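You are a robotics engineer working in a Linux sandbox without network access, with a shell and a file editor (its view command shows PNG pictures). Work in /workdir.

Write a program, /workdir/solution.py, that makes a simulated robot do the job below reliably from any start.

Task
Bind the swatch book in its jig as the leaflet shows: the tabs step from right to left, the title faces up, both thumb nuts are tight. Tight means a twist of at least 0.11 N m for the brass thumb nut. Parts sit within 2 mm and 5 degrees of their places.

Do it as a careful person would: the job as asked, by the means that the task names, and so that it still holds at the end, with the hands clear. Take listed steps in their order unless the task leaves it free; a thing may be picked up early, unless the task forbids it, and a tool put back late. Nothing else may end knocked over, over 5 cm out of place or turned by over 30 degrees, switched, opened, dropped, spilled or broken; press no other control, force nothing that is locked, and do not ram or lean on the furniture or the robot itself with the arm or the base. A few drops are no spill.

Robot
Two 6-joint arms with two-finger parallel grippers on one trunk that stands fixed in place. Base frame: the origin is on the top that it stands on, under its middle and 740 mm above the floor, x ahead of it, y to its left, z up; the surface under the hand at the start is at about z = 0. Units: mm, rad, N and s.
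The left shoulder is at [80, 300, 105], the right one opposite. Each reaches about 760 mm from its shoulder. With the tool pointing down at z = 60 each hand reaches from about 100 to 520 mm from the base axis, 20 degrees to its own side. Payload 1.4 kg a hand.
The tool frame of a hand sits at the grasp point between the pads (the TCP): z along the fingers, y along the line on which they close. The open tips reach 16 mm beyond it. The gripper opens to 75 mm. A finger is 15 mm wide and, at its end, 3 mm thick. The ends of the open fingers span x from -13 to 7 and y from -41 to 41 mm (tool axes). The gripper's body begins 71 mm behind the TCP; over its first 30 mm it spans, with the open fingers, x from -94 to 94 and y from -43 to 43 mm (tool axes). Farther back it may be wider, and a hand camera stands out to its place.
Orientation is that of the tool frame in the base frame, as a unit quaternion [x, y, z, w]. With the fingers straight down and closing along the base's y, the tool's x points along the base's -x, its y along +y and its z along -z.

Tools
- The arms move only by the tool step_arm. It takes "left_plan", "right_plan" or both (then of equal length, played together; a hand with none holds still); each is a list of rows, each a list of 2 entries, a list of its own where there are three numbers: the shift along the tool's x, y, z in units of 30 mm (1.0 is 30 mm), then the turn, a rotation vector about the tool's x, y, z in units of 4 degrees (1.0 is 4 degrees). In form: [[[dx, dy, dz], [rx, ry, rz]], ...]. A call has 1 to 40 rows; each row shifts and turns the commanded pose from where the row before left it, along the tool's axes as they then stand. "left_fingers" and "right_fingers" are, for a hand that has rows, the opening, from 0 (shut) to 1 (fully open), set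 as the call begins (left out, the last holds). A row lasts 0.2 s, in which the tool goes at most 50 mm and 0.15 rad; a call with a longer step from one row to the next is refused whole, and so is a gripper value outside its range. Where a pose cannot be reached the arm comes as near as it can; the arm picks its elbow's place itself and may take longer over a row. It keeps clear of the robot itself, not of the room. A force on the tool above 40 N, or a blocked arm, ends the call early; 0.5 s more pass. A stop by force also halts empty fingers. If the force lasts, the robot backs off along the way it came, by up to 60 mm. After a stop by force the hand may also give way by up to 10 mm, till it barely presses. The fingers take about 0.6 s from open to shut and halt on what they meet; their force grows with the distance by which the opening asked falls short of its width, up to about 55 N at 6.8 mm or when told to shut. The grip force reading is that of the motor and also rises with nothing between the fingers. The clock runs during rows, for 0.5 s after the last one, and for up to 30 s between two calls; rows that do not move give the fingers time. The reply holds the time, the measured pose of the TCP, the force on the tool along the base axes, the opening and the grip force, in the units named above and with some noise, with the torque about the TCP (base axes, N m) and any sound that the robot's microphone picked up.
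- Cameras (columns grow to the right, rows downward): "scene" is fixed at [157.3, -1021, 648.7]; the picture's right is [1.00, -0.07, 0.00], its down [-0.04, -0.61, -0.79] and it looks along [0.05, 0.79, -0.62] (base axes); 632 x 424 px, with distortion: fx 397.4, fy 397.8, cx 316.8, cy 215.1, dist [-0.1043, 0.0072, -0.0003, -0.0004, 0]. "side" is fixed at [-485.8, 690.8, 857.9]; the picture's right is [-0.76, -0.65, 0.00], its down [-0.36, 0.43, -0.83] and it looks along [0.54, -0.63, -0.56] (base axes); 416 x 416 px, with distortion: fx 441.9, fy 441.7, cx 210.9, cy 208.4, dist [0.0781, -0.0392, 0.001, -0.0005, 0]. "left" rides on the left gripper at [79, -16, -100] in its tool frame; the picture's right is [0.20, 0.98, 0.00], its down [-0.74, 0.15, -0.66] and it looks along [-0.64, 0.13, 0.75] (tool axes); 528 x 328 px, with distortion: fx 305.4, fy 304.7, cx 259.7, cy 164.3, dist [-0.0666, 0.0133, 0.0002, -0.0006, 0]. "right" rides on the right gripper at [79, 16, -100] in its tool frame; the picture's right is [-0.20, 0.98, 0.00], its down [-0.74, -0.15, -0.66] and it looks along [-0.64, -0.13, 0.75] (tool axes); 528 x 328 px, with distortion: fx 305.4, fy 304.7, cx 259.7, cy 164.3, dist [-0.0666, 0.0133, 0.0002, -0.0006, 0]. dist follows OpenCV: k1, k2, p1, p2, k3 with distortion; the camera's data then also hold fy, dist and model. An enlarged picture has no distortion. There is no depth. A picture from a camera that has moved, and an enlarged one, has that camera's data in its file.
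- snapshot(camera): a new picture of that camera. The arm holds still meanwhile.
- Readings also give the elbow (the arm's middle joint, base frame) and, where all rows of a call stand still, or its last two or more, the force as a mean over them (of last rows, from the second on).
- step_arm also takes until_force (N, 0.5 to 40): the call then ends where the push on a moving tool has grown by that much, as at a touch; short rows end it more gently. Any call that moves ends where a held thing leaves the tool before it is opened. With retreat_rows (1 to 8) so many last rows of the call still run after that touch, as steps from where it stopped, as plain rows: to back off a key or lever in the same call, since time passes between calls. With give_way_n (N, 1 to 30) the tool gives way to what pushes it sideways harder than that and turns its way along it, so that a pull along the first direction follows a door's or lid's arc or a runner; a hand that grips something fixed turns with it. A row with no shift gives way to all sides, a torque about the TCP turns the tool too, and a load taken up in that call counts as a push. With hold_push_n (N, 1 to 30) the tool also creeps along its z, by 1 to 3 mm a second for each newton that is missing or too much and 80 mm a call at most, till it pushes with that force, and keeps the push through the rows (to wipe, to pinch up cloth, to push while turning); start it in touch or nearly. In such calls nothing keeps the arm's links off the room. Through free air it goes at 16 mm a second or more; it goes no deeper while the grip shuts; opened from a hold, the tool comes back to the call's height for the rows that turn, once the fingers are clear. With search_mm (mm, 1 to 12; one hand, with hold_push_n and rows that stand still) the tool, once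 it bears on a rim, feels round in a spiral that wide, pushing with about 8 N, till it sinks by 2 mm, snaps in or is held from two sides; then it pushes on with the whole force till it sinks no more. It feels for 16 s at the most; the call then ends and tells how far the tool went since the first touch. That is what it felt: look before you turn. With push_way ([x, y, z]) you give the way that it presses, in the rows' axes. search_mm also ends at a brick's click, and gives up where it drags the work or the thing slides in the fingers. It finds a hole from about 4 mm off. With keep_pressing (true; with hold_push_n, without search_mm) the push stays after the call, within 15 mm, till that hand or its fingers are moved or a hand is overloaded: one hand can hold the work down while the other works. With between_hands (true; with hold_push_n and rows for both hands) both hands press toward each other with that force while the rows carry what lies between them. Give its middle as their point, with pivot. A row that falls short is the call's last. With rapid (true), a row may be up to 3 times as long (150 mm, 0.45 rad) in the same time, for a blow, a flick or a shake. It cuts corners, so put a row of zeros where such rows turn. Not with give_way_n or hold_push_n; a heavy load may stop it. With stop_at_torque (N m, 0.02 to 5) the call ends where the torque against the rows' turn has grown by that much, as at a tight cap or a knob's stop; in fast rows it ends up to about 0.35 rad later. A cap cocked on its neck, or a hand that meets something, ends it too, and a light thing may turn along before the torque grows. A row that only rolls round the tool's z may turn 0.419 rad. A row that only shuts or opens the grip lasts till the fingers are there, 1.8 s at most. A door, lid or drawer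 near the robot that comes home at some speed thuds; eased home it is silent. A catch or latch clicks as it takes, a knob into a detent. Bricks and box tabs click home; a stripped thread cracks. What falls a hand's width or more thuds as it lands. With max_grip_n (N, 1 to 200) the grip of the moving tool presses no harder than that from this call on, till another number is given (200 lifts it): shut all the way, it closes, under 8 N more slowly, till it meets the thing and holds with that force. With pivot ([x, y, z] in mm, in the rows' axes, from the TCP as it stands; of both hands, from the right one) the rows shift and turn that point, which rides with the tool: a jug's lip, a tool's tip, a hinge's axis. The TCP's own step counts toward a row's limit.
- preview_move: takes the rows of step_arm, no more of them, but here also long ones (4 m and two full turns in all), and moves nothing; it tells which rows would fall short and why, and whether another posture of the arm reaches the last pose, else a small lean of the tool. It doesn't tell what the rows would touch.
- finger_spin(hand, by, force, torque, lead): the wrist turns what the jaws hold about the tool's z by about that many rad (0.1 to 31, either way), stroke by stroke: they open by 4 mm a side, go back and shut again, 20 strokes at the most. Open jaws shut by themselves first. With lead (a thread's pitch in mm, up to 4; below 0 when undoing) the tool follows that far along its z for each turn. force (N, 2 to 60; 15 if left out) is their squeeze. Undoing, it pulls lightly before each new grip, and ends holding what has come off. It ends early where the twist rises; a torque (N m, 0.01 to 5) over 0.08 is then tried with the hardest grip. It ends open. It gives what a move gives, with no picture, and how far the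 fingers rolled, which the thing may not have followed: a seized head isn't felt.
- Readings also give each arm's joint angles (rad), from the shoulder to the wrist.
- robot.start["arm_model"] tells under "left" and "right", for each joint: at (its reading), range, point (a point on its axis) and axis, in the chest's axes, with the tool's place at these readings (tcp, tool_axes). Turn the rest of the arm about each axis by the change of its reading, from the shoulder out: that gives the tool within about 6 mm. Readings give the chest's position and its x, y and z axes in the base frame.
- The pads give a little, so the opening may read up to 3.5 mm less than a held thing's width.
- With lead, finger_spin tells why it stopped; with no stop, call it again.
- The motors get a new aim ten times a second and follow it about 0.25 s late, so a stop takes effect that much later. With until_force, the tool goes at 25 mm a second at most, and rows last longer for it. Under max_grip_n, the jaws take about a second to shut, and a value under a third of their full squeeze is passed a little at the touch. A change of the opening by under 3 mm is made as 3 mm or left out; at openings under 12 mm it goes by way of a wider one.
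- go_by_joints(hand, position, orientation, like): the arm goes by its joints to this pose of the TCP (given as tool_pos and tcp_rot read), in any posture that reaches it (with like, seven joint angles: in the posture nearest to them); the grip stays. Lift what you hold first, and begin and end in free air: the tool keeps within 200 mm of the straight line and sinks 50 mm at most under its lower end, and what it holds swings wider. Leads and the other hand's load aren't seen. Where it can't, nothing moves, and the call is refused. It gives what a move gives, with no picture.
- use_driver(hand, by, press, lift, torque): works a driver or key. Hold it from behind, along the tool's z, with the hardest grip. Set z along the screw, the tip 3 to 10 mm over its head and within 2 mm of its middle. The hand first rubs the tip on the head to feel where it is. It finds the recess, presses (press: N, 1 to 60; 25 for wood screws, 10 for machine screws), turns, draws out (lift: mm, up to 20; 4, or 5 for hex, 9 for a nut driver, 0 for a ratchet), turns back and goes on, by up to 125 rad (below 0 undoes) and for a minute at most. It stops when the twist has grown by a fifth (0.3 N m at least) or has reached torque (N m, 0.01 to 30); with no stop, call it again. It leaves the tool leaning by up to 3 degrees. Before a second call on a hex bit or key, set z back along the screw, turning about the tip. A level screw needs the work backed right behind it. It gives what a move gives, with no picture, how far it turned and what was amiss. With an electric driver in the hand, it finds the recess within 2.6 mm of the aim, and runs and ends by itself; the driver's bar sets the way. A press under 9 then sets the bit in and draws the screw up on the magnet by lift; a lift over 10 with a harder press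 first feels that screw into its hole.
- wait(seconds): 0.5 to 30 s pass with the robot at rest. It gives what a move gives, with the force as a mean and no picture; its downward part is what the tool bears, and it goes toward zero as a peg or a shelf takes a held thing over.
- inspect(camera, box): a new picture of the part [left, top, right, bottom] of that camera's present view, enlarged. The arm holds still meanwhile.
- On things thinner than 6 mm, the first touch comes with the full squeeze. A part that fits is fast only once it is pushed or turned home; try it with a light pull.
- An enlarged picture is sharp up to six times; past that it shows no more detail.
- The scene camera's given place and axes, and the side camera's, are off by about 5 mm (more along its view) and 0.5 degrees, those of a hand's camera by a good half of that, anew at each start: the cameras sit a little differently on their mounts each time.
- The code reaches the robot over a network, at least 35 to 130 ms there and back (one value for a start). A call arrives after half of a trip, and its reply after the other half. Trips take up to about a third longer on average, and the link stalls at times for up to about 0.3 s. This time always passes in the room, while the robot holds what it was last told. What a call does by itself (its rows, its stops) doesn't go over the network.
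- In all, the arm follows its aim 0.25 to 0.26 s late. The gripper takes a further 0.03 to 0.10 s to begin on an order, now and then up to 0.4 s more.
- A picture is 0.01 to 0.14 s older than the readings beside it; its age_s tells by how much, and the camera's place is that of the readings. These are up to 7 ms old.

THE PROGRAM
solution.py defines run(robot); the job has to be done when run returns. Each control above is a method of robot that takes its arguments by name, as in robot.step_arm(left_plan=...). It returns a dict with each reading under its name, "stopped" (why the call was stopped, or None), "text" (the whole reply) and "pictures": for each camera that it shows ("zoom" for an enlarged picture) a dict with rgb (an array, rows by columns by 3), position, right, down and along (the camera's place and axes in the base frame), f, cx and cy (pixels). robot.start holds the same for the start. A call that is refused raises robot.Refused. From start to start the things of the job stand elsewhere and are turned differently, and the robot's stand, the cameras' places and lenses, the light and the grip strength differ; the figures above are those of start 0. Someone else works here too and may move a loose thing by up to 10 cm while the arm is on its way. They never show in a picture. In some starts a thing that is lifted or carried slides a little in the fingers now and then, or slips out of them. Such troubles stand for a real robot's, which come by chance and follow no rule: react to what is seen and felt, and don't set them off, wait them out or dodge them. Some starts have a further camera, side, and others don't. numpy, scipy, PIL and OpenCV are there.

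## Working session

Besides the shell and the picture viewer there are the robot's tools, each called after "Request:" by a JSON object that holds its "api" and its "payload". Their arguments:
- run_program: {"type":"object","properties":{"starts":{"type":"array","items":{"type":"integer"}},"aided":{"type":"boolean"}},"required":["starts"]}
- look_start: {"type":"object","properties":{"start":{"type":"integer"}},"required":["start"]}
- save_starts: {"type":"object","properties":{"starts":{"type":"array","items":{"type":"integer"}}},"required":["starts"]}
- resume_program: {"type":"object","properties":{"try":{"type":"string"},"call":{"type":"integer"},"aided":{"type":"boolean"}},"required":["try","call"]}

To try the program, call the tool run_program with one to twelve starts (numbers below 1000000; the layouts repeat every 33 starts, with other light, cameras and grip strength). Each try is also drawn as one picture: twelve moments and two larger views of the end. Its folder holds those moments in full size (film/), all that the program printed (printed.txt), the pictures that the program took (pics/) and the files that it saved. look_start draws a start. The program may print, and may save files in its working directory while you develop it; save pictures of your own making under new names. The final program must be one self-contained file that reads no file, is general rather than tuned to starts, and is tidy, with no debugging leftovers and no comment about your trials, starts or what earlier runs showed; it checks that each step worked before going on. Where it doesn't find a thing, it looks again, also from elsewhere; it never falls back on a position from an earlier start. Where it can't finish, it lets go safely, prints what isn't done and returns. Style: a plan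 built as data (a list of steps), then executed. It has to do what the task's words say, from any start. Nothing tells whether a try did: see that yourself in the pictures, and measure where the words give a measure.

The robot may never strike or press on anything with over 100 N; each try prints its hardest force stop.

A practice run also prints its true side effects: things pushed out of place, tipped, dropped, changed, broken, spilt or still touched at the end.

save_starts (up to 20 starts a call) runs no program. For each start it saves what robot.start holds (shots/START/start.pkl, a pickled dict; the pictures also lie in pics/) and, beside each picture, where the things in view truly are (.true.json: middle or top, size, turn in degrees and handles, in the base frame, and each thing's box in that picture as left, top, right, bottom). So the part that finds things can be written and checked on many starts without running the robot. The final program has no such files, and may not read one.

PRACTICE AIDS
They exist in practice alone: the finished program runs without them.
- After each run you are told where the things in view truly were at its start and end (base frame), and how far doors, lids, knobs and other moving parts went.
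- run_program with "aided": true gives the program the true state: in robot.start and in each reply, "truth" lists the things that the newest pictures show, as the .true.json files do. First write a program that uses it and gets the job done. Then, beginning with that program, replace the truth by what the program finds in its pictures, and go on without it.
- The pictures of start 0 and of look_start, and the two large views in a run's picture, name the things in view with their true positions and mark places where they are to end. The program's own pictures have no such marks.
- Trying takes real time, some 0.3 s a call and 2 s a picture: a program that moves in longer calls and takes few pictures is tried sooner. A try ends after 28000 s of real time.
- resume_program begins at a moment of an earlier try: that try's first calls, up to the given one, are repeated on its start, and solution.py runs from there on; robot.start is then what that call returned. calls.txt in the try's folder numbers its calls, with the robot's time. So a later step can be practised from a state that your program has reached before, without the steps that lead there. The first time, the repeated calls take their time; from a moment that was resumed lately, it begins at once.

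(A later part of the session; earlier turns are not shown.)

```bash
cd /workdir && md5sum solution.py final_c.py && cp final_c.py solution.py && ls runs | tail -8 && wc -l src/*.py && cat runs/059_start156/log.txt | cut -c1-220 | head -150
```

```text
854a8fb6b5823f995c8fc076f9377b06  solution.py
41f2fe90e899c801a348c63b95af6fde  final_c.py
054_start225
054_start416
055_start156
055_start162
056_start156
057_start162
058_start162
059_start156
    43 src/dbg.py
     1 src/e0.py
    29 src/e10.py
    30 src/e11.py
    29 src/e12.py
    27 src/e13.py
    15 src/e14.py
    19 src/e15.py
    14 src/e16.py
    30 src/e17.py
    26 src/e18.py
    20 src/e19.py
     4 src/e20.py
    25 src/e21.py
     6 src/e22.py
     7 src/e23.py
    12 src/e24.py
    24 src/e25.py
    18 src/e26.py
    13 src/e27.py
     5 src/e28.py
    13 src/e29.py
     4 src/e30.py
     4 src/e31.py
    11 src/e32.py
    14 src/e33.py
    52 src/e6.py
    68 src/e7.py
     9 src/e8.py
    14 src/e9.py
   139 src/p1.py
   266 src/p2.py
   227 src/p3.py
   209 src/p4.py
   233 src/p5.py
   181 src/p6.py
   505 src/p7.py
    71 src/p8.py
  2417 total
0 CK first nut call 628 t 1136.0
0 round first nut [280.1   16.92   4.23] 0.79 66 [275.48  21.7   38.86] True
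0   leaning 63 83 [ -0.29  -0.62   0.73 278.35  26.68  48.78]
1 route first nut [278.35  26.68  48.78  40.48 -15.85  -6.68] left x0 yaw0 tilt-0 roll0 None t 1149.7
1   leaning 31 70 [ -0.31  -0.6    0.74 279.82  27.11  52.48]
2   track first nut [ 0.05 -0.39 -0.16  0.03 -0.21  0.01] 0.87 73 s0 sd [4.23 3.9  4.25] [0.1  0.83 0.31] 4 True
3   track first nut [-1.67 -1.45  0.2  -1.37  0.85 -0.17] 0.75 63 s12 sd [0.82 1.06 0.89] [0.08 0.61 0.18] 3 True
4   track first nut [-0.21 -0.46 -0.26 -0.49  0.17 -0.15] 0.79 66 s2 sd [0.46 0.7  0.52] [0.07 0.5  0.16] 3 True
5      sink 3.01 [-0.53  0.28  3.9 ] 0.89 [1.7, 0.2, 2.7]
5      sink 1.4 [-0.07  0.22  0.56] 0.04 [0.4, -0.3, 1.8]
5      sink 0.0 [ 0.08  0.05 -0.61] 0 [1.9, -0.5, 3.0]
5   down [ 0.07  0.07 -2.89] [1.9, -0.5, 3.0] [279.55  26.48  51.54]
5   gap 18.6
5      sink 19.98 [ 0.62 -0.78 22.44] 2.46 [0.2, -0.1, 3.0]
5      sink 16.44 [-1.93  1.   14.86] 0.88 [1.7, -0.9, 2.6]
5      sink 8.86 [-1.8   0.97 14.47] 6.49 [1.3, -1.2, 5.4]
5      sink 8.47 [-1.9   0.69 14.06] 12.08 [2.4, -1.6, 7.5]
5   set [ 1.99 -0.39 -2.06] [2.4, -1.6, 7.5]
5 route first nut [389.93 100.73   0.     0.     0.   149.09] left x0 yaw0 tilt-0 roll0 None t 1193.5
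5   track first nut [ 6.53 -2.33 -0.95 -0.13 -0.36  0.04] 0.98 82 s2 sd [5.38 5.35 4.02] [0.21 0.09 0.41] 2 True
6   track first nut [ 0.14  3.13  0.66 -0.26  0.24 -0.08] 0.99 83 s14 sd [0.91 0.86 0.9 ] [0.2  0.07 0.27] 1 True
7   track first nut [ 0.12  0.21 -0.12 -0.02  0.02 -0.2 ] 0.99 83 s0 sd [0.53 0.5  0.54] [0.18 0.07 0.25] 1 True
8      sink 3.83 [ 0.42 -0.52  4.72] 0.89 [1.6, 0.6, 2.2]
8      sink 1.89 [ 0.64 -0.45  2.83] 1.83 [1.1, 0.1, 2.7]
8      sink 0.33 [-0.69 -0.61 -0.92] 0.58 [-0.2, 1.1, 1.5]
8   down [ 0.28 -0.88 -2.58] [-0.2, 1.1, 1.5] [385.69 103.45  -0.  ]
8   gap 18.2
8 OFFSET [-2.9, 0.5]
8   lookout [ 24 -28] [18.32 19.56 18.54 38.89] 4.72
8   hold [ 0.   -0.23 -0.21  0.14 -0.78  0.  ] 1.00 38 18.2
8   track top of the stack [-0.89  1.64  3.23 -0.33 -0.51 -0.19] 0.96 96 s10 sd [3.03 3.09 1.34] [0.16 0.3  0.27] 2 True
9   track top of the stack [-0.29  0.4  -0.2  -0.26  0.15  0.13] 0.89 40 s2 sd [1.12 1.14 1.12] [0.16 0.43 0.51] 1 True
10   track posts [-0.08  0.52  0.08  0.02 -0.01 -0.26] 1.00 32 s1 sd [0.77 0.85 0.64] [0.25 0.61 0.59] 1 True
11   settle [ 0.73 -0.21] 58.38 [0.68 1.54 1.54 1.58 1.61 1.2 ]
11   hold [ 0.03  0.01 -0.03 -0.11 -0.07  0.  ] 0.92 35 18.2
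11   track top of the stack [-1.08 -1.6  -0.87 -0.27  0.15 -0.28] 0.92 126 s6 sd [0.87 0.97 0.95] [0.18 0.23 0.26] 1 True
12   seen [ 1.31 -0.31] 58.85
12   settle [-0.87  0.63] 57.06 [0.69 1.54 1.45 1.54 1.67 1.25]
12   settle [-0.91  0.14] 57.74 [0.67 1.54 1.4  1.52 1.68 1.25]
12   settle [0.1 0.3] 58.94 [0.68 1.54 1.44 1.55 1.67 1.24]
12   hold [-0.09 -0.05 -0.08  0.04  0.24 -0.  ] 0.93 37 18.2
12   track top of the stack [-0.08 -0.2  -0.36 -0.13  0.06 -0.04] 0.90 122 s1 sd [0.51 0.55 0.52] [0.17 0.21 0.24] 2 True
13   seen [0.15 0.47] 58.74
13      sink 8.24 [ 0.43 -0.31  9.83] 1.59 [1.1, -0.3, 3.1]
13      sink 3.93 [-0.03  0.2   5.92] 3.58 [1.9, -2.3, 5.5]
13      sink 2.37 [-0.03  0.2   5.77] 6.98 [2.0, -2.8, 8.4]
13   hold [ 0.07  0.09  0.1  -0.22  0.37  0.  ] 0.97 37 18.2
13   track top of the stack [ 0.19 -0.38 -0.33 -0.1  -0.02 -0.03] 0.89 118 s1 sd [0.57 0.6  0.57] [0.16 0.19 0.22] 2 True
14   on posts [0.41 3.33] 50.48 0.74 [2.0, -2.8, 8.4]
14 ENTERED False
14   track first nut [ 0.25 -5.7   2.45 -0.04 -0.11  0.16] 0.21 15 s13 sd [1.95 1.96 1.24] [0.31 0.37 0.77] 2 False
15   track first nut [-14.05   1.53  -2.85  -0.55   0.86   0.44] 0.56 47 s19 sd [3.32 3.32 2.88] [0.15 0.23 0.47] 3 False
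16   leaning 53 77 [  0.05   0.57   0.82 281.03  37.79  48.14]
17 TROUBLE first nut 0 the first nut does not show on the posts
17 CK trouble call 691 t 1246.2
17 CK first nut call 693 t 1251.6
17 route first nut [281.03  37.79  48.14   4.43  53.25 171.3 ] left x0 yaw0 tilt-0 roll0 None t 1251.6
17   leaning 68 79 [ -0.29   0.56   0.78 285.44  33.51  42.18]
18 TROUBLE first nut 1 the first nut has tipped
18 CK trouble call 697 t 1255.8
18 CK first nut call 699 t 1260.9
18 route first nut [285.44  33.51  42.18 -10.77 -42.5  -92.87] left x0 yaw0 tilt-0 roll0 None t 1260.9
18   leaning 57 79 [  0.08   0.58   0.81 280.44  36.02  46.58]
19 TROUBLE first nut 2 the first nut has tipped
19 CK trouble call 703 t 1264.7
19 CK first nut call 705 t 1269.8
19 route first nut [280.44  36.02  46.58  -8.42  45.94 137.59] left x0 yaw0 tilt-0 roll0 None t 1269.8
19   leaning 71 81 [ -0.27   0.54   0.8  284.77  35.54  43.24]
20 TROUBLE first nut 3 the first nut has tipped
20 CK trouble call 709 t 1274.0
20 CK first nut call 711 t 1279.2
20 route first nut [ 284.77   35.54   43.24    3.79  -47.24 -131.07] left x0 yaw0 tilt-0 roll0 None t 1279.2
20   leaning 54 77 [  0.07   0.6    0.79 279.85  36.48  46.71]
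21 TROUBLE first nut 4 the first nut has tipped
21 CK trouble call 715 t 1283.1
21 CK first nut call 717 t 1288.3
21 route first nut [279.85  36.48  46.71  -9.45  48.02 137.53] left x0 yaw0 tilt-0 roll0 None t 1288.3
21   leaning 69 79 [ -0.32   0.6    0.73 286.78  33.03  41.12]
22 TROUBLE first nut 5 the first nut has tipped
22 CK trouble call 721 t 1292.5
22 CK first nut call 723 t 1297.8
22 route first nut [ 286.78   33.03   41.12    7.77  -54.76 -131.68] left x0 yaw0 tilt-0 roll0 None t 1297.8
22   leaning 58 80 [  0.06   0.56   0.82 280.85  36.17  46.31]
23 TROUBLE first nut 6 the first nut has tipped
23 CK trouble call 727 t 1301.7
23 CK first nut call 729 t 1306.9
23 route first nut [280.85  36.17  46.31 -10.57  43.01 134.06] left x0 yaw0 tilt-0 roll0 None t 1306.9
23   leaning 68 76 [ -0.1    0.3    0.95 283.42  37.55  41.74]
24   track first nut [  0.42  -5.43  -5.78 -19.01  -8.56   1.27] 0.90 76 s16 sd [5.66 5.47 5.65] [0.14 0.11 1.04] 2 True
25   track first nut [ 0.47  1.57  5.    3.4   6.92 -0.19] 0.65 55 s19 sd [1.1  1.31 1.64] [0.14 0.12 0.65] 3 False
26 TROUBLE first nut 7 the first nut is not clear to see
26 CK trouble call 735 t 1316.6
26 CK first nut call 737 t 1321.7
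26 route first nut [282.32  35.06  42.74  -8.45  17.04 140.03] left x0 yaw0 tilt-0 roll0 None t 1321.7
26   leaning 55 74 [ -0.04   0.59   0.81 279.17  36.23  51.58]
27 TROUBLE first nut 8 the first nut has tipped
27 CK trouble call 741 t 1325.0
27 CK first nut call 743 t 1330.3
27 route first nut [279.17  36.23  51.58  -3.66  55.33 171.02] left x0 yaw0 tilt-0 roll0 None t 1330.3
27   leaning 58 74 [  0.07   0.65   0.76 280.25  36.16  52.15]
28   track first nut [ 0.08 -0.14  0.21 -1.65  0.13  0.09] 0.89 75 s0 sd [4.19 4.27 4.24] [0.23 0.2  0.61] 4 True
29   track first nut [ 0.54  0.39 -2.57 -0.87  1.83 -0.06] 0.92 77 s12 sd [0.86 0.96 0.94] [0.13 0.11 0.55] 2 True
30   track first nut [ 0.32  0.21 -0.86  0.08 -0.63 -0.21] 0.90 76 s2 sd [0.58 0.66 0.71] [0.12 0.09 0.47] 1 True
31      sink 3.41 [-0.28 -0.68  3.26] 0 [0.6, -0.8, 2.1]
31      sink 0.76 [-0.08 -0.9   1.19] 0.43 [0.1, 0.5, 2.7]
31      sink 0.0 [-0.37 -0.45 -0.51] 0 [0.2, 0.0, 2.3]
31   down [-0.37 -0.45 -2.99] [0.2, 0.0, 2.3] [279.99  35.24  52.18]
31   gap 18.6
31      sink 20.09 [ 0.57 -0.35 21.2 ] 1.11 [1.3, -0.4, 1.8]
31      sink 15.2 [ 0.8  -0.46 20.98] 6.89 [5.3, -4.6, 10.2]
31   set [-0.92  0.02 -8.98] [5.3, -4.6, 10.2]
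31 route first nut [392.71  99.47   0.     0.     0.   149.24] left x0 yaw0 tilt-0 roll0 None t 1362.5
31   track first nut [-7.35  1.05  5.48  0.01  0.55  0.23] 0.99 83 s4 sd [5.27 5.28 3.97] [0.24 0.08 0.39] 2 True
32   track first nut [ 0.78  2.91 -1.07 -0.33 -0.01 -0.4 ] 0.99 83 s16 sd [0.8  0.78 0.83] [0.2  0.07 0.28] 1 True
33   track first nut [ 0.19  0.59 -0.2  -0.07  0.07  0.11] 0.99 83 s2 sd [0.5  0.48 0.53] [0.18 0.07 0.24] 1 True
34      sink 3.15 [ 0.05 -0.68  3.35] 0.2 [1.4, 1.2, 1.7]
34      sink 0.85 [-0.27  0.66 -0.46] 0 [-0.1, 1.8, 2.1]
34   down [ 0.57  0.42 -3.04] [-0.1, 1.8, 2.1] [395.15  95.86   0.01]
34   gap 18.6
34   lookout [ 24 -28] [17.77 19.   18.73 38.34] 4.83
34   hold [-0.06 -0.21  0.09  0.03 -0.39 -0.  ] 1.00 40 18.6
34   track top of the stack [-1.08  0.15  3.34 -0.29 -0.53 -0.24] 0.97 98 s9 sd [2.96 2.98 1.34] [0.17 0.32 0.28] 2 True
35   track top of the stack [-0.3   0.27 -0.02 -0.26  0.18  0.16] 0.87 39 s2 sd [1.13 1.15 1.12] [0.17 0.43 0.51] 1 True
36   track posts [-0.06  0.41  0.2   0.   -0.04 -0.23] 0.91 29 s1 sd [0.78 0.86 0.64] [0.26 0.61 0.59] 1 True
37   settle [0.38 1.43] 54.21 [0.69 1.74 1.45 1.54 1.64 1.15]
37   settle [-0.25  0.11] 55.93 [0.67 1.74 1.44 1.52 1.63 1.18]
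37   hold [-0.17 -0.05 -0.24 -0.02  0.2  -0.  ] 0.95 38 18.6
37   track top of the stack [-1.31 -1.36 -1.32 -0.27  0.27 -0.17] 0.91 123 s7 sd [0.85 0.94 0.93] [0.18 0.23 0.26] 1 True
38   seen [ 0.76 -0.28] 56.19
38   settle [-0.14 -0.14] 58.32 [0.67 1.74 1.49 1.55 1.65 1.26]
38   hold [-0.12 -0.04 -0.13 -0.04  0.28 -0.  ] 0.95 38 18.6
38   track top of the stack [-0.23 -0.55 -0.23 -0.16  0.09 -0.04] 0.90 121 s1 sd [0.52 0.57 0.53] [0.17 0.21 0.24] 1 True
39   seen [-0.02  0.15] 58.08
39      sink 7.58 [0.4  0.18 7.91] 0.34 [1.1, 0.1, 2.4]
39      sink 3.17 [-0.36 -0.28  4.33] 1.5 [2.3, -0.1, 4.4]
39      sink 1.73 [-0.37 -0.34  4.19] 3.96 [2.9, -0.8, 4.9]
39      sink 1.68 [-0.34 -0.43  3.97] 6.26 [1.8, -1.0, 6.8]
39   hold [-0.21  0.06  0.13 -0.23  1.13 -0.  ] 1.00 42 18.6
39   track top of the stack [-0.46  0.37 -0.34 -0.08  0.1  -0.03] 0.94 123 s3 sd [0.59 0.62 0.58] [0.16 0.2  0.22] 1 True
40   on posts [-0.48 -0.2 ] 48.57 1.55 [1.8, -1.0, 6.8]
40   track first nut [-1.35  0.93  1.32  0.22 -0.06  0.07] 0.99 83 s2 sd [1.96 1.96 1.24] [0.14 0.19 0.33] 1 True
41   seated [-0.96  0.55  0.87  0.17 -0.04  0.04]
41   track top of the stack [-1.93  1.73  0.88 -0.1  -0.04  0.21] 0.90 114 s2 sd [2.84 2.9  2.72] [0.22 0.27 0.32] 1 True
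42   track first nut [ 0.06 -0.15 -0.61  0.21 -0.04  0.01] 0.99 83 s0 sd [1.79 1.8  1.17] [0.15 0.19 0.34] 1 True
43   seated [ 0.05 -0.12 -0.45  0.16 -0.    0.02]
43 sweep left -1.8 0.1
43 CK set call 794 t 1410.1
43   nut [ 0.61 -1.97 -0.95 -0.16 -0.48  0.07] 0.94 79
44   line [ 0.82  2.8  -2.51] z 48.45 at [278.11  26.74] tilt [-0.22  0.44] sag [ 0.15 -0.05 -0.46  0.12 -0.12  0.21] fr [0.68 1.71 1.64 1.58 1.62 1.26]
44   nut [ 0.03  0.1  -0.1   0.26  0.    0.05] 0.96 81
```

```bash
cd /workdir && cat runs/058_start162/log.txt | cut -c1-220 | head -100; for f in p4 p5 p6 p7 p8; do diff src_bak12/$f.py src/$f.py; done
```

```text
0 CK first nut call 620 t 1122.3
0 round first nut [ 284.83 -185.75   23.51] 0.85 71 [ 286.17 -185.04   45.15] True
0   leaning 58 84 [   0.53   -0.55    0.65  281.68 -183.19   54.13]
1 route first nut [ 281.68 -183.19   54.13   47.36   18.82   41.78] right x0 yaw0 tilt-0 roll0 None t 1139.3
1   track first nut [ 25.67 -61.16 -11.74 -43.1   -1.15  -1.08] 0.95 80 s207 sd [6.26 5.6  6.38] [0.19 0.52 0.62] 4 False
2   track first nut [ 0.93  3.54  0.96 -0.47 -0.09  1.28] 0.83 70 s4 sd [2.07 1.92 1.71] [0.21 0.16 0.35] 3 True
3   track first nut [ 0.23 -0.    0.11 -0.13 -0.05  0.95] 0.75 63 s0 sd [0.56 0.47 0.53] [0.18 0.16 0.29] 3 True
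4      sink 2.17 [0.12 0.71 3.61] 1.44 [0.0, -0.3, 3.5]
4      sink 1.11 [-0.2   0.69  1.15] 1.48 [1.0, -0.8, 2.4]
4      sink 0.0 [0.22 0.89 0.31] 1.8 [0.0, -0.8, 2.7]
4   down [-0.56  0.73 -3.81] [0.0, -0.8, 2.7] [ 320.39 -185.39   -0.  ]
4   gap 18.6
4 OFFSET [0, -2.7]
4   lookout [32  8] [17.81 18.85 21.71 30.83] 3.57
4   hold [-0.44  0.05  0.08 -0.03 -0.43  0.  ] 0.98 40 18.2
4   track top of the stack [ 2.54 -0.54  0.87 -0.75  0.19 -0.49] 0.93 110 s3 sd [4.59 5.14 0.99] [0.1  0.27 0.21] 1 True
5   track top of the stack [-0.18 -0.02  0.33 -0.04  0.36  0.18] 0.90 46 s2 sd [1.08 1.15 1.06] [0.29 0.36 0.56] 1 True
6   track posts [-1.1   0.24  0.12  0.04  0.01  0.23] 0.41 13 s3 sd [0.76 0.83 0.64] [0.35 0.57 0.62] 1 False
7   track posts [-7.17  0.53  0.04  0.04 -0.02  0.08] 0.59 19 s5 sd [3.09 3.11 0.64] [0.36 0.66 0.63] 3 False
8 TROUBLE first nut 0 the posts are not clear to see
8 CK trouble call 645 t 1170.7
8 CK first nut call 647 t 1174.7
8 route first nut [ 320.11 -182.07   -0.01   -0.     -0.     48.78] right x-0 yaw-0 tilt0 roll-0 None t 1174.7
8 OFFSET [-2.7, 0]
8   lookout [24 12] [15.47 17.82 15.47 27.47] 3.59
8   hold [-0.02  0.01 -0.03 -0.03 -0.09  0.  ] 0.98 40 18.2
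8   track top of the stack [-1.49 -0.8  -1.   -0.35  0.11  0.26] 0.91 101 s0 sd [5.41 5.95 3.75] [0.11 0.3  0.24] 1 True
9   track top of the stack [-0.22  0.01  0.04 -0.06  0.24  0.15] 0.92 47 s1 sd [1.08 1.16 1.07] [0.28 0.38 0.57] 1 True
10   track posts [-1.23  0.32  0.12  0.07 -0.01  0.23] 0.41 13 s3 sd [0.76 0.84 0.65] [0.35 0.58 0.63] 1 False
11   track posts [-7.39  0.48  0.02  0.06 -0.03  0.08] 0.59 19 s6 sd [3.09 3.12 0.65] [0.36 0.67 0.65] 3 False
12 TROUBLE first nut 1 the posts are not clear to see
12 CK trouble call 652 t 1177.1
12      sink 21.79 [-0.13 -1.26 23.45] 1.66 [0.7, -0.4, 2.4]
12      sink 17.45 [ 0.47 -0.96 18.73] 2.94 [-0.9, -0.2, 2.8]
12      sink 12.73 [ 0.04 -0.76 12.49] 2.7 [0.3, 0.3, 2.6]
12      sink 6.49 [-0.22 -0.61 11.01] 7.22 [0.4, -0.2, 6.2]
12   set [ 0.1  -0.64  0.99] [0.4, -0.2, 6.2]
12 CK first nut call 661 t 1195.4
12 route first nut [ 375.84 -364.59    0.      0.      0.    168.45] right x0 yaw0 tilt-0 roll0 None t 1195.4
12   track first nut [-0.12  2.34 -1.37  0.25 -0.12  0.1 ] 0.96 81 s0 sd [7.72 7.48 5.39] [0.21 0.08 0.42] 1 True
13   track first nut [ 0.48 -2.03  0.67  0.49  0.38  0.32] 1.00 84 s8 sd [0.99 0.79 0.83] [0.19 0.07 0.27] 1 True
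14   track first nut [-0.04 -0.38  0.19  0.07  0.17  0.01] 0.99 83 s1 sd [0.53 0.42 0.48] [0.18 0.07 0.24] 1 True
15      sink 1.95 [ 0.43 -0.46  3.84] 1.89 [-0.5, -0.6, 2.5]
15      sink 1.34 [ 1.24 -0.43  2.12] 2.67 [-0.4, -1.5, 2.2]
15      sink 0.0 [-0.43 -0.12 -0.84] 1.82 [-0.5, -1.1, 2.7]
15   down [ 0.4  -0.21 -2.66] [-0.5, -1.1, 2.7] [ 375.71 -364.1    -0.  ]
15   gap 18.2
15   lookout [32  8] [17.42 18.21 23.02 30.18] 3.56
15   hold [-0.24  0.06  0.43  0.   -0.33  0.  ] 0.98 40 18.2
15   track top of the stack [ 0.02 -1.21  1.77 -0.38  0.05 -0.1 ] 0.93 115 s2 sd [4.16 4.35 1.51] [0.09 0.26 0.19] 1 True
16   track top of the stack [-0.06 -0.05  0.46  0.05  0.28  0.15] 0.94 49 s1 sd [1.08 1.14 1.06] [0.29 0.35 0.53] 1 True
17   track posts [-1.12  0.19  0.12  0.04  0.01  0.27] 0.41 13 s3 sd [0.76 0.83 0.62] [0.36 0.56 0.6 ] 1 False
18   track posts [-7.18  0.15  0.04  0.03 -0.01  0.1 ] 0.59 19 s5 sd [3.09 3.11 0.62] [0.37 0.65 0.61] 3 False
19 TROUBLE first nut 2 the posts are not clear to see
19 CK trouble call 678 t 1218.1
19 CK first nut call 680 t 1222.2
19 route first nut [ 376.11 -363.46   -0.01   -0.      0.01  168.74] right x1 yaw-0 tilt0 roll0 None t 1222.2
19   lookout [32  8] [17.24 18.12 23.21 30.01] 3.59
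19   hold [ 0.11 -0.01  0.1   0.04 -0.31  0.  ] 0.98 40 18.2
19   track top of the stack [ 0.21 -0.32 -0.29 -0.28 -0.09 -0.08] 0.90 113 s0 sd [5.38 5.94 3.75] [0.1  0.27 0.21] 1 True
20   track top of the stack [-0.12 -0.01  0.29  0.03  0.25  0.16] 0.92 48 s1 sd [1.08 1.15 1.06] [0.3  0.36 0.55] 1 True
21   track posts [-1.16  0.16  0.12  0.04  0.01  0.3 ] 0.41 13 s3 sd [0.76 0.83 0.63] [0.36 0.57 0.61] 1 False
22   track posts [-7.25  0.07  0.04  0.03 -0.01  0.1 ] 0.59 19 s6 sd [3.1  3.11 0.63] [0.38 0.65 0.63] 3 False
23 TROUBLE first nut 3 the posts are not clear to see
23 CK trouble call 685 t 1224.6
23      sink 22.17 [ 0.3  -1.84 24.21] 2.04 [-0.7, 0.4, 2.6]
23      sink 18.21 [ 0.69 -0.74 19.23] 3.06 [-0.2, -0.7, 2.3]
23      sink 13.23 [-0.12 -0.59 13.12] 2.95 [-0.7, -0.4, 2.4]
23      sink 7.12 [-0.24 -0.66 10.73] 6.57 [-0.9, -1.1, 6.1]
23   set [ 0.12 -0.69  1.26] [-0.9, -1.1, 6.1]
23 CK first nut call 694 t 1242.9
23 route first nut [ 375.8  -364.51    0.      0.      0.    168.04] right x0 yaw0 tilt-0 roll0 None t 1242.9
23   track first nut [ 0.18  2.58 -2.27  0.15 -0.18  0.38] 0.94 79 s0 sd [7.75 7.52 5.41] [0.21 0.08 0.42] 1 True
24   track first nut [ 0.12 -3.47  0.55  0.58  0.37  0.32] 0.98 82 s19 sd [1.02 0.8  0.85] [0.19 0.07 0.28] 1 True
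25   track first nut [-0.1  -0.36  0.36  0.06  0.19  0.26] 1.00 84 s1 sd [0.54 0.43 0.49] [0.18 0.07 0.24] 1 True
26      sink 2.04 [ 0.56 -0.31  3.73] 1.69 [0.1, -0.4, 3.2]
26      sink 1.23 [-0.03  0.27 -0.49] 0 [-0.9, -0.2, 2.3]
26   down [ 0.09  0.26 -3.01] [-0.9, -0.2, 2.3] [ 375.92 -363.98   -0.  ]
26   gap 18.2
26   lookout [24 12] [15.08 17.32 16.1  27.21] 3.52
26   hold [-0.43  0.03  0.13  0.05 -0.26 -0.  ] 1.00 41 18.2
26   track top of the stack [ 1.28 -0.77  1.43 -0.43  0.05 -0.46] 0.92 102 s2 sd [4.23 4.41 1.53] [0.11 0.29 0.23] 1 True
27   track top of the stack [-0.09 -0.05  0.46  0.01  0.27  0.13] 0.96 49 s1 sd [1.08 1.15 1.07] [0.27 0.36 0.55] 1 True
28   track posts [-1.41  0.57  0.19  0.08 -0.    0.14] 0.50 16 s4 sd [0.75 0.83 0.63] [0.33 0.57 0.62] 1 False
29   track posts [-7.32  0.66  0.04  0.06 -0.03  0.07] 0.59 19 s6 sd [3.09 3.11 0.63] [0.35 0.66 0.63] 3 False
30 TROUBLE first nut 4 the posts are not clear to see
30 CK trouble call 710 t 1264.0
30 CK first nut call 712 t 1268.1
30 route first nut [ 375.95 -362.45   -0.01   -0.      0.    168.82] right x1 yaw-0 tilt0 roll0 None t 1268.1
30   lookout [32  8] [17.42 18.21 22.93 30.21] 3.62
30   hold [ 0.04  0.02  0.03  0.06 -0.08 -0.  ] 1.00 41 18.2
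30   track top of the stack [-0.93 -0.71 -0.56 -0.32  0.02 -0.27] 0.90 114 s0 sd [5.37 5.94 3.74] [0.1  0.27 0.2 ] 1 True
31   track top of the stack [-0.3   0.13 -0.03  0.07  0.29  0.14] 0.90 45 s1 sd [1.08 1.15 1.06] [0.32 0.37 0.59] 1 True
32   track posts [-1.17  0.22  0.12  0.05  0.    0.27] 0.41 13 s3 sd [0.77 0.84 0.67] [0.38 0.58 0.65] 1 False
33   track posts [-7.25  0.06  0.03  0.03 -0.01  0.1 ] 0.59 19 s6 sd [3.1  3.12 0.67] [0.39 0.66 0.66] 3 False
34 TROUBLE first nut 5 the posts are not clear to see
34 CK trouble call 717 t 1270.5
34      sink 22.11 [-0.1  -0.24 24.06] 1.95 [0.8, -0.4, 0.9]
34      sink 18.06 [ 0.41 -0.43 18.37] 2.26 [0.5, 0.4, 1.4]
34      sink 12.37 [ 0.15 -0.37 12.81] 2.69 [-0.4, 0.4, 3.0]
11a12
>         self.middle = shift(z=self.size[2] / 2)
18a20,23
> 
>     @property
>     def leans(self):
>         return self.kind == 'nut' and lean_of(self.place) > 0.2
13a14
> LEANS = [shift(yaw=way) @ nudge([0, 0, 0, lean, 0, 0]) for lean in (0.4, 0.8) for way in np.arange(0, 360, 45) * DEG]
196c197,200
<                 if fit.share > 0.75 and is_real and -25 < centre[2] < (75 if on_book else wanted.support + 30):
---
>                 if is_real and on_book:
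>                     self.sight_leaning(close, wanted, close.ground(close.project((fit.place @ wanted.middle)[:3, 3]), POST_TOP)[0])
>                 is_low = -25 < centre[2] < (75 if on_book else wanted.support + 30)
>                 if wanted.place is None and fit.share > 0.75 and is_real and is_low:
197a202,214
> 
>     def sight_leaning(self, view, part, point):
>         """If a part is a nut that shows near a point leaning rather than upright, put it on the map so."""
>         def best(leans, slack):
>             doubt = variances(6, 6, 6, slack, slack, 0.01)
>             places = [shift(*point) @ start @ lean @ inv(part.middle) for start in around(5, 2) for lean in leans]
>             return max((fit_outline(view, place, part.outline, (4, 2, 1), doubt) for place in inv(view.camera) @ places), key=merit)
> 
>         if part.kind == 'nut' and (upright := best([np.eye(4)], 0.03)).share < 0.9:
>             fit = best(LEANS, 0.2)
>             dbg('  leaning', upright.count, fit.count, (view.camera @ fit.place)[:3, 2:].T.ravel()); pic('leaning', view, [(fit.place, part.outline, G_)])  # DEBUG
>             if fit.share > 0.78 and fit.count > max(50, upright.count + 8) and 0.3 < lean_of(view.camera @ fit.place) < 1.1:
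>                 self.map.put(part, view.camera @ fit.place, (3, 3, 3, 0.1, 0.1, 0.01))
57,60c57,64
<     """The tool's pose that takes a part where it lies. The fingers close on a washer about square to its slat, to miss that."""
<     place = stance(arm, part, part.place)
<     if part.slat is not None and part.place[2, 3] > SLAT_TOP - 3:
<         skew = (part.slat - yaw_of(place @ grip) + np.pi / 2) % np.pi - np.pi / 2
---
>     """The tool's pose that takes a part where it lies.
> 
>     The fingers close about square to the way that a nut leans, and to the slat under a washer, to miss that.
>     """
>     place = stance(arm, part, part.place @ part.middle) @ inv(part.middle)
>     if part.leans or part.slat is not None and part.place[2, 3] > SLAT_TOP - 3:
>         way = np.arctan2(part.place[1, 2], part.place[0, 2]) if part.leans else part.slat
>         skew = (way - yaw_of(place @ grip) + np.pi / 2) % np.pi - np.pi / 2
30a31,34
>         expected = part.place
>         self.sight_leaning(view, part, (expected @ part.middle)[:3, 3])
>         if lean_of(inv(expected) @ part.place) > 0.3:
>             raise Trouble(f'the {part.name} has tipped')
254c258,259
<         The hand stays empty if the part turns out to be on the posts already.
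---
>         A nut that leans is first left on the table, where it falls upright. The hand stays empty if the part turns
>         out to be on the posts already.
272a278,280
>                 if part.leans:
>                     self.put_back()
>                     continue
284c292
<             return self.miss(seat) < (2.3 if self.depth > 1.2 else 1.6)
---
>             return self.miss(seat) < (2.3 if self.depth > 2.5 else 1.5)
333c341,342
<             if self.track(self.look_at(part, part.place), part, reach, 0.75 if part.round else 0.6):
---
>             view = self.look_at(part, part.place)
>             if self.track(view, part, reach, 0.75 if part.round else 0.6):
338a348
>         self.sight_leaning(view, part, (part.missed_at @ part.middle)[:3, 3])
```

```bash
cd /workdir && cat src/p5.py
```

```text
# ---------------------------------------------------------------- the survey

def surveying(bearing, hand):
    """A posture in which the camera looks straight down from high up, clear of the fingers to one side."""
    return np.array([bearing, -0.1, 1.62, 1.45, 1.57 + 0.7 * hand, -1.57 * hand])


LOOKOUTS = {side: [surveying(bearing, 1) for bearing in np.arange(first, 1.5, 0.2)] + [surveying(0.5, -1), surveying(0.15, -1)]
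            for side, first in (('right', -1.0), ('left', -0.2))}
OTHER_LOOKOUTS = np.array([(0, 0, 0, 0, 0, 0), (-0.07, 0.15, -0.25, 0, 0, 0), (-0.13, -0.15, 0.1, 0, 0, 0)])
TUCKED = np.array([0.0, 1.55, 1.45, 1.57, 0.0])
PARKED = np.array([-0.8, 0.0, 1.65, 1.45, 1.57, 0.0])
REACH = 700
LEANS = [shift(yaw=way) @ nudge([0, 0, 0, lean, 0, 0]) for lean in (0.4, 0.8) for way in np.arange(0, 360, 45) * DEG]


def around(step, count=1):
    grid = step * np.arange(-count, count + 1)
    return [shift(x, y) for x in grid for y in grid]


class Workplace:
    """The arms, the things, and what is known of their places."""

    def __init__(self, robot, parts):
        self.robot, self.parts = robot, parts
        self.arms = [Arm(robot, side) for side in ('right', 'left')]
        self.jig = Thing('jig', 'fixture', (230, 90, 8), jig_outline)
        self.top = Thing('top of the stack', 'fixture', BOARD, back_cover_outline)
        self.posts = Thing('posts', 'fixture', BOARD, posts_outline)
        self.things = [self.jig] + parts
        self.map = Map(self.arms, self.things + [self.posts, self.top])
        self.rests = []
        self.bare = np.zeros(TABLE.shape[:2], bool)
        self.extent = [arm.chain.foot for arm in self.arms]
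        self.surveys = 0

    def raise_arm(self, arm, posture, **options):
        """Take an arm up from the table to a posture."""
        path = [posture]
        if arm.tool[2, 3] < 170:
            path = [arm.overhead(arm.tool, 110), np.r_[arm.q[0], TUCKED], posture]
        arm.go(path, **options)

    def park(self, arm):
        if not arm.parked:
            self.raise_arm(arm, PARKED)
            arm.parked = True

    def engage(self, arm):
        """Clear the way for one arm."""
        for other in self.arms:
            if other is not arm:
                self.park(other)

    def look_from(self, arm, posture):
        self.engage(arm)
        self.raise_arm(arm, posture, gap=0)

    def survey(self):
        """Look over the table from above, each time from other places, and put all loose things on the map."""
        change = OTHER_LOOKOUTS[self.surveys % len(OTHER_LOOKOUTS)]
        self.surveys += 1
        for part in self.parts:
            if part.loose:
                part.place = None
        views = []
        for arm in self.arms:
            for posture in LOOKOUTS[arm.side]:
                self.look_from(arm, posture + change)
                views.append(arm.look())
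                self.sight_oblongs(views[-1])
        for view in views:
            if any(thing.place is None and not thing.round for thing in self.things):
                self.sight_oblongs(view)
        self.bare = np.any([bare_table(view) for view in views], 0)
        pickle.dump([(v.arm.side, v.q, v.image.astype(np.uint8), v.hidden) for v in views], open('sv%d.pkl' % self.surveys, 'wb'))  # DEBUG
        for kind in ('nut', 'washer'):
            self.sight_rounds(views, [part for part in self.parts if part.kind == kind])
        dbg('SURVEY', [(t.name[:6], None if t.place is None else np.round(offset(t.place) * D6)[[0, 1, 2, 5]].astype(int).tolist()) for t in self.things])  # DEBUG
        if self.jig.place is not None and not self.rests:
            self.outline_rests()
        self.extent += [corner for thing in self.things + self.rests if thing.place is not None for corner in thing.corners]

    def outline_rests(self):
        """The slats hardly stand out from the table, so a rest is taken to be the oblong around the parts on it.

        Its x runs along the boards and its y along the slats.
        """
        lying = [part for part in self.parts if part.support and part.place is not None]
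        for side in (-1, 1):
            group = [part for part in lying if side * (inv(self.jig.place) @ part.place)[0, 3] > 0]
            headings = np.exp([2j * yaw_of(part.place) for part in group if not part.round])
            if len(headings):
                frame = shift(yaw=np.arctan2(np.median(headings.imag), np.median(headings.real)) / 2)
                corners = np.vstack([part.corners for part in group]) @ frame[:2, :2]
                self.rests.append(Thing('rest', 'fixture', (*np.ptp(corners, axis=0) + 30, SLAT_TOP)))
                self.rests[-1].place = frame @ shift(*(corners.min(0) + corners.max(0)) / 2)

    def search(self, part):
        """Look for a part from above, first where it went missing."""
        def distance(lookout):
            arm, posture = lookout
            return apart(arm.tool_at(posture) @ arm.mount, part.missed_at)

        lookouts = [(arm, posture + change) for arm in self.arms for posture in LOOKOUTS[arm.side] for change in OTHER_LOOKOUTS]
        for arm, posture in sorted(lookouts, key=distance)[:4]:
            self.look_from(arm, posture)
            if self.sight_part(arm.look(), part):
                return

    def sight_part(self, view, part):
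        if part.round:
            self.sight_rounds([view], [other for other in self.parts if other.kind == part.kind])
        else:
            self.sight_oblongs(view)
        return part.place is not None

    def free_spots(self, part):
        """Poses on the bare table, amid the work, in which a part and the fingers have room; and a cost for each."""
        bare = self.bare.copy()
        for other in self.things + self.rests:
            if other.place is not None and other is not part:
                bare &= ~other.covers(TABLE, 6)
        space = 2 * cv2.distanceTransform(np.pad(bare, 1).astype(np.uint8), cv2.DIST_L2, 5)[1:-1, 1:-1]
        hull = cv2.convexHull(np.array(self.extent, np.float32))
        spots = np.array([shift(x, y, 0, yaw) for x, y, _ in TABLE[::8, ::8][space[::8, ::8] > 44]
                          if cv2.pointPolygonTest(hull, (x, y), True) > 40
                          for yaw in ([0] if part.round else np.arange(0, 360, 15) * DEG)]).reshape(-1, 4, 4)
        room = np.full(len(spots), 70.0)
        for along in [0] if part.round else (-48, -24, 0, 24, 48):
            cells = np.round(((spots @ (along, 0, 0, 1))[:, :2] - TABLE[0, 0, :2]) / 2).astype(int)
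            room = np.minimum(room, space[tuple(np.clip(cells, 0, np.array(bare.shape) - 1).T)])
        return spots[room > 44], (70 - room[room > 44]) / 8

    def guess(self, view, place, outline, reaches, start=None):
        """Fit an outline about a place where nothing is on the map yet."""
        return fit_outline(view, inv(view.camera) @ place, outline, reaches,
                           self.map.doubt(view, place) + variances(*ANYWHERE), start)

    def sight(self, view, thing, seen):
        """Correct the map by a thing's pose in the camera's frame, or put the thing there."""
        place = view.camera @ seen
        if min(np.linalg.norm(place[:2, 3] - arm.chain.foot) for arm in self.arms) > REACH:
            return False
        fit = None if thing.place is None else self.map.measure(view, thing, (2, 1), [inv(thing.place) @ place])
        if fit is None or fit.share < 0.7 or surprise(fit) > 40:
            place = levelled(place, thing.support)
            check = self.guess(view, place, thing.outline, (2, 1), seen)
            if check.share < 0.75 or not (thing.loose or thing.place is None):
                return False
            self.map.put(thing, place, ANYWHERE if thing.loose else (40, 40, 0.1, 0.001, 0.001, 0.2))
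            fit = self.map.measure(view, thing, (2, 1), [inv(place) @ view.camera @ check.place])
        self.map.learn(view, thing, fit)
        return True

    def sight_oblongs(self, view):
        """Find the jig and the loose boards that a view shows, and tell which."""
        boards = [part for part in self.parts if part.kind == 'board']
        seen = []
        for width, height, outline, least in ((56, 0, self.jig.outline, 150), (BOARD[1], SLAT_TOP, plain_outline, 80)):
            for places in oblong_guesses(view, width):
                if any(thing.covers(places[0][:3, 3]) for thing in seen):
                    continue
                fit = max((self.guess(view, shift(z=height) @ place, outline, (8, 4, 2, 1)) for place in places),
                          key=lambda fit: fit.count)
                if fit.share > 0.78 and fit.count > least:
                    thing = recognise(view, fit.place, boards) if outline is plain_outline else self.jig
                    if thing and (thing.loose or thing is self.jig) and self.sight(view, thing, fit.place):
                        seen.append(thing)
        return seen

    def sight_rounds(self, views, parts):
        """Find those of the washers, or of the nuts, that have no place; an enlarged picture confirms each."""
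        def is_known(view, place):
            point = view.pixels(place[:3, 3])
            return any(np.linalg.norm(view.pixels(part.place[:3, 3]) - point) < 16 * view.focal[0] / view.camera[2, 3]
                       for part in parts if part.place is not None)

        if all(part.place is not None for part in parts):
            return
        kind, outline = parts[0].kind, parts[0].outline
        fits = [(view, self.guess(view, place, outline, (3, 1.5))) for view in views for place in round_guesses(view, kind)]
        for view, fit in sorted(fits, key=lambda pair: -pair[1].share * pair[1].count):
            wanted = next((part for part in parts if part.place is None), None)
            place = levelled(view.camera @ fit.place)
            if wanted and fit.share > 0.78 and not is_known(view, place):
                if np.abs(view.arm.q - view.q).max() > 0.01 or view.arm.parked:
                    self.look_from(view.arm, view.q)
                close = view.arm.zoom(place[:3, 3], 80)
                fit = max((self.guess(close, place @ start, outline, (3, 1.5, 1)) for start in around(4)),
                          key=lambda fit: fit.count)
                dbg('round', wanted.name, place[:3, 3], fit.share, fit.count, (close.camera @ fit.place)[:3, 3], gleams(close, fit.place))  # DEBUG
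                centre = (close.camera @ fit.place)[:3, 3]
                on_book = self.jig.place is not None and self.jig.covers(centre)
                is_real = kind == 'washer' or gleams(close, fit.place)
                if is_real and on_book:
                    self.sight_leaning(close, wanted, close.ground(close.project((fit.place @ wanted.middle)[:3, 3]), POST_TOP)[0])
                is_low = -25 < centre[2] < (75 if on_book else wanted.support + 30)
                if wanted.place is None and fit.share > 0.75 and is_real and is_low:
                    self.sight(close, wanted, fit.place)

    def sight_leaning(self, view, part, point):
        """If a part is a nut that shows near a point leaning rather than upright, put it on the map so."""
        def best(leans, slack):
            doubt = variances(6, 6, 6, slack, slack, 0.01)
            places = [shift(*point) @ start @ lean @ inv(part.middle) for start in around(5, 2) for lean in leans]
            return max((fit_outline(view, place, part.outline, (4, 2, 1), doubt) for place in inv(view.camera) @ places), key=merit)

        if part.kind == 'nut' and (upright := best([np.eye(4)], 0.03)).share < 0.9:
            fit = best(LEANS, 0.2)
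            dbg('  leaning', upright.count, fit.count, (view.camera @ fit.place)[:3, 2:].T.ravel()); pic('leaning', view, [(fit.place, part.outline, G_)])  # DEBUG
            if fit.share > 0.78 and fit.count > max(50, upright.count + 8) and 0.3 < lean_of(view.camera @ fit.place) < 1.1:
                self.map.put(part, view.camera @ fit.place, (3, 3, 3, 0.1, 0.1, 0.01))

    def track(self, view, thing, reach, least):
        """Look for a thing ever farther from where the map has it, up to so many mm; if it is there, correct the map."""
        fits = []
        for step, count in ((1.5, 1), (2.5, 2), (4, 3), (6, 3)):
            fits.append(self.map.measure(view, thing, (step, max(step / 2, 1), 0.8), around(step, count)))
            if fits[-1].share > 0.9 and fits[-1].count > 15 or step * (count + 1) >= reach:
                break
        fit = max(fits, key=merit)
        good = fit.share > least and fit.count > 15
        dbg('  track', thing.name, fit.change * D6, '%.2f' % fit.share, fit.count, 's%.0f' % surprise(fit), 'sd', np.sqrt(np.diag(fit.prior))[:3], np.sqrt(np.diag(fit.spread))[:3], len(fits), good and surprise(fit) < 40)  # DEBUG
        pic(thing.name, view, [(fit.place, thing.outline, G_ if good else R_)], keep=not thing.loose and (inv(view.camera) @ thing.place, fit))  # DEBUG
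        if good and surprise(fit) > 40:
            return thing.loose and fit.share > 0.85 and self.sight(view, thing, fit.place)
        if good:
            self.map.learn(view, thing, fit)
        return good
```

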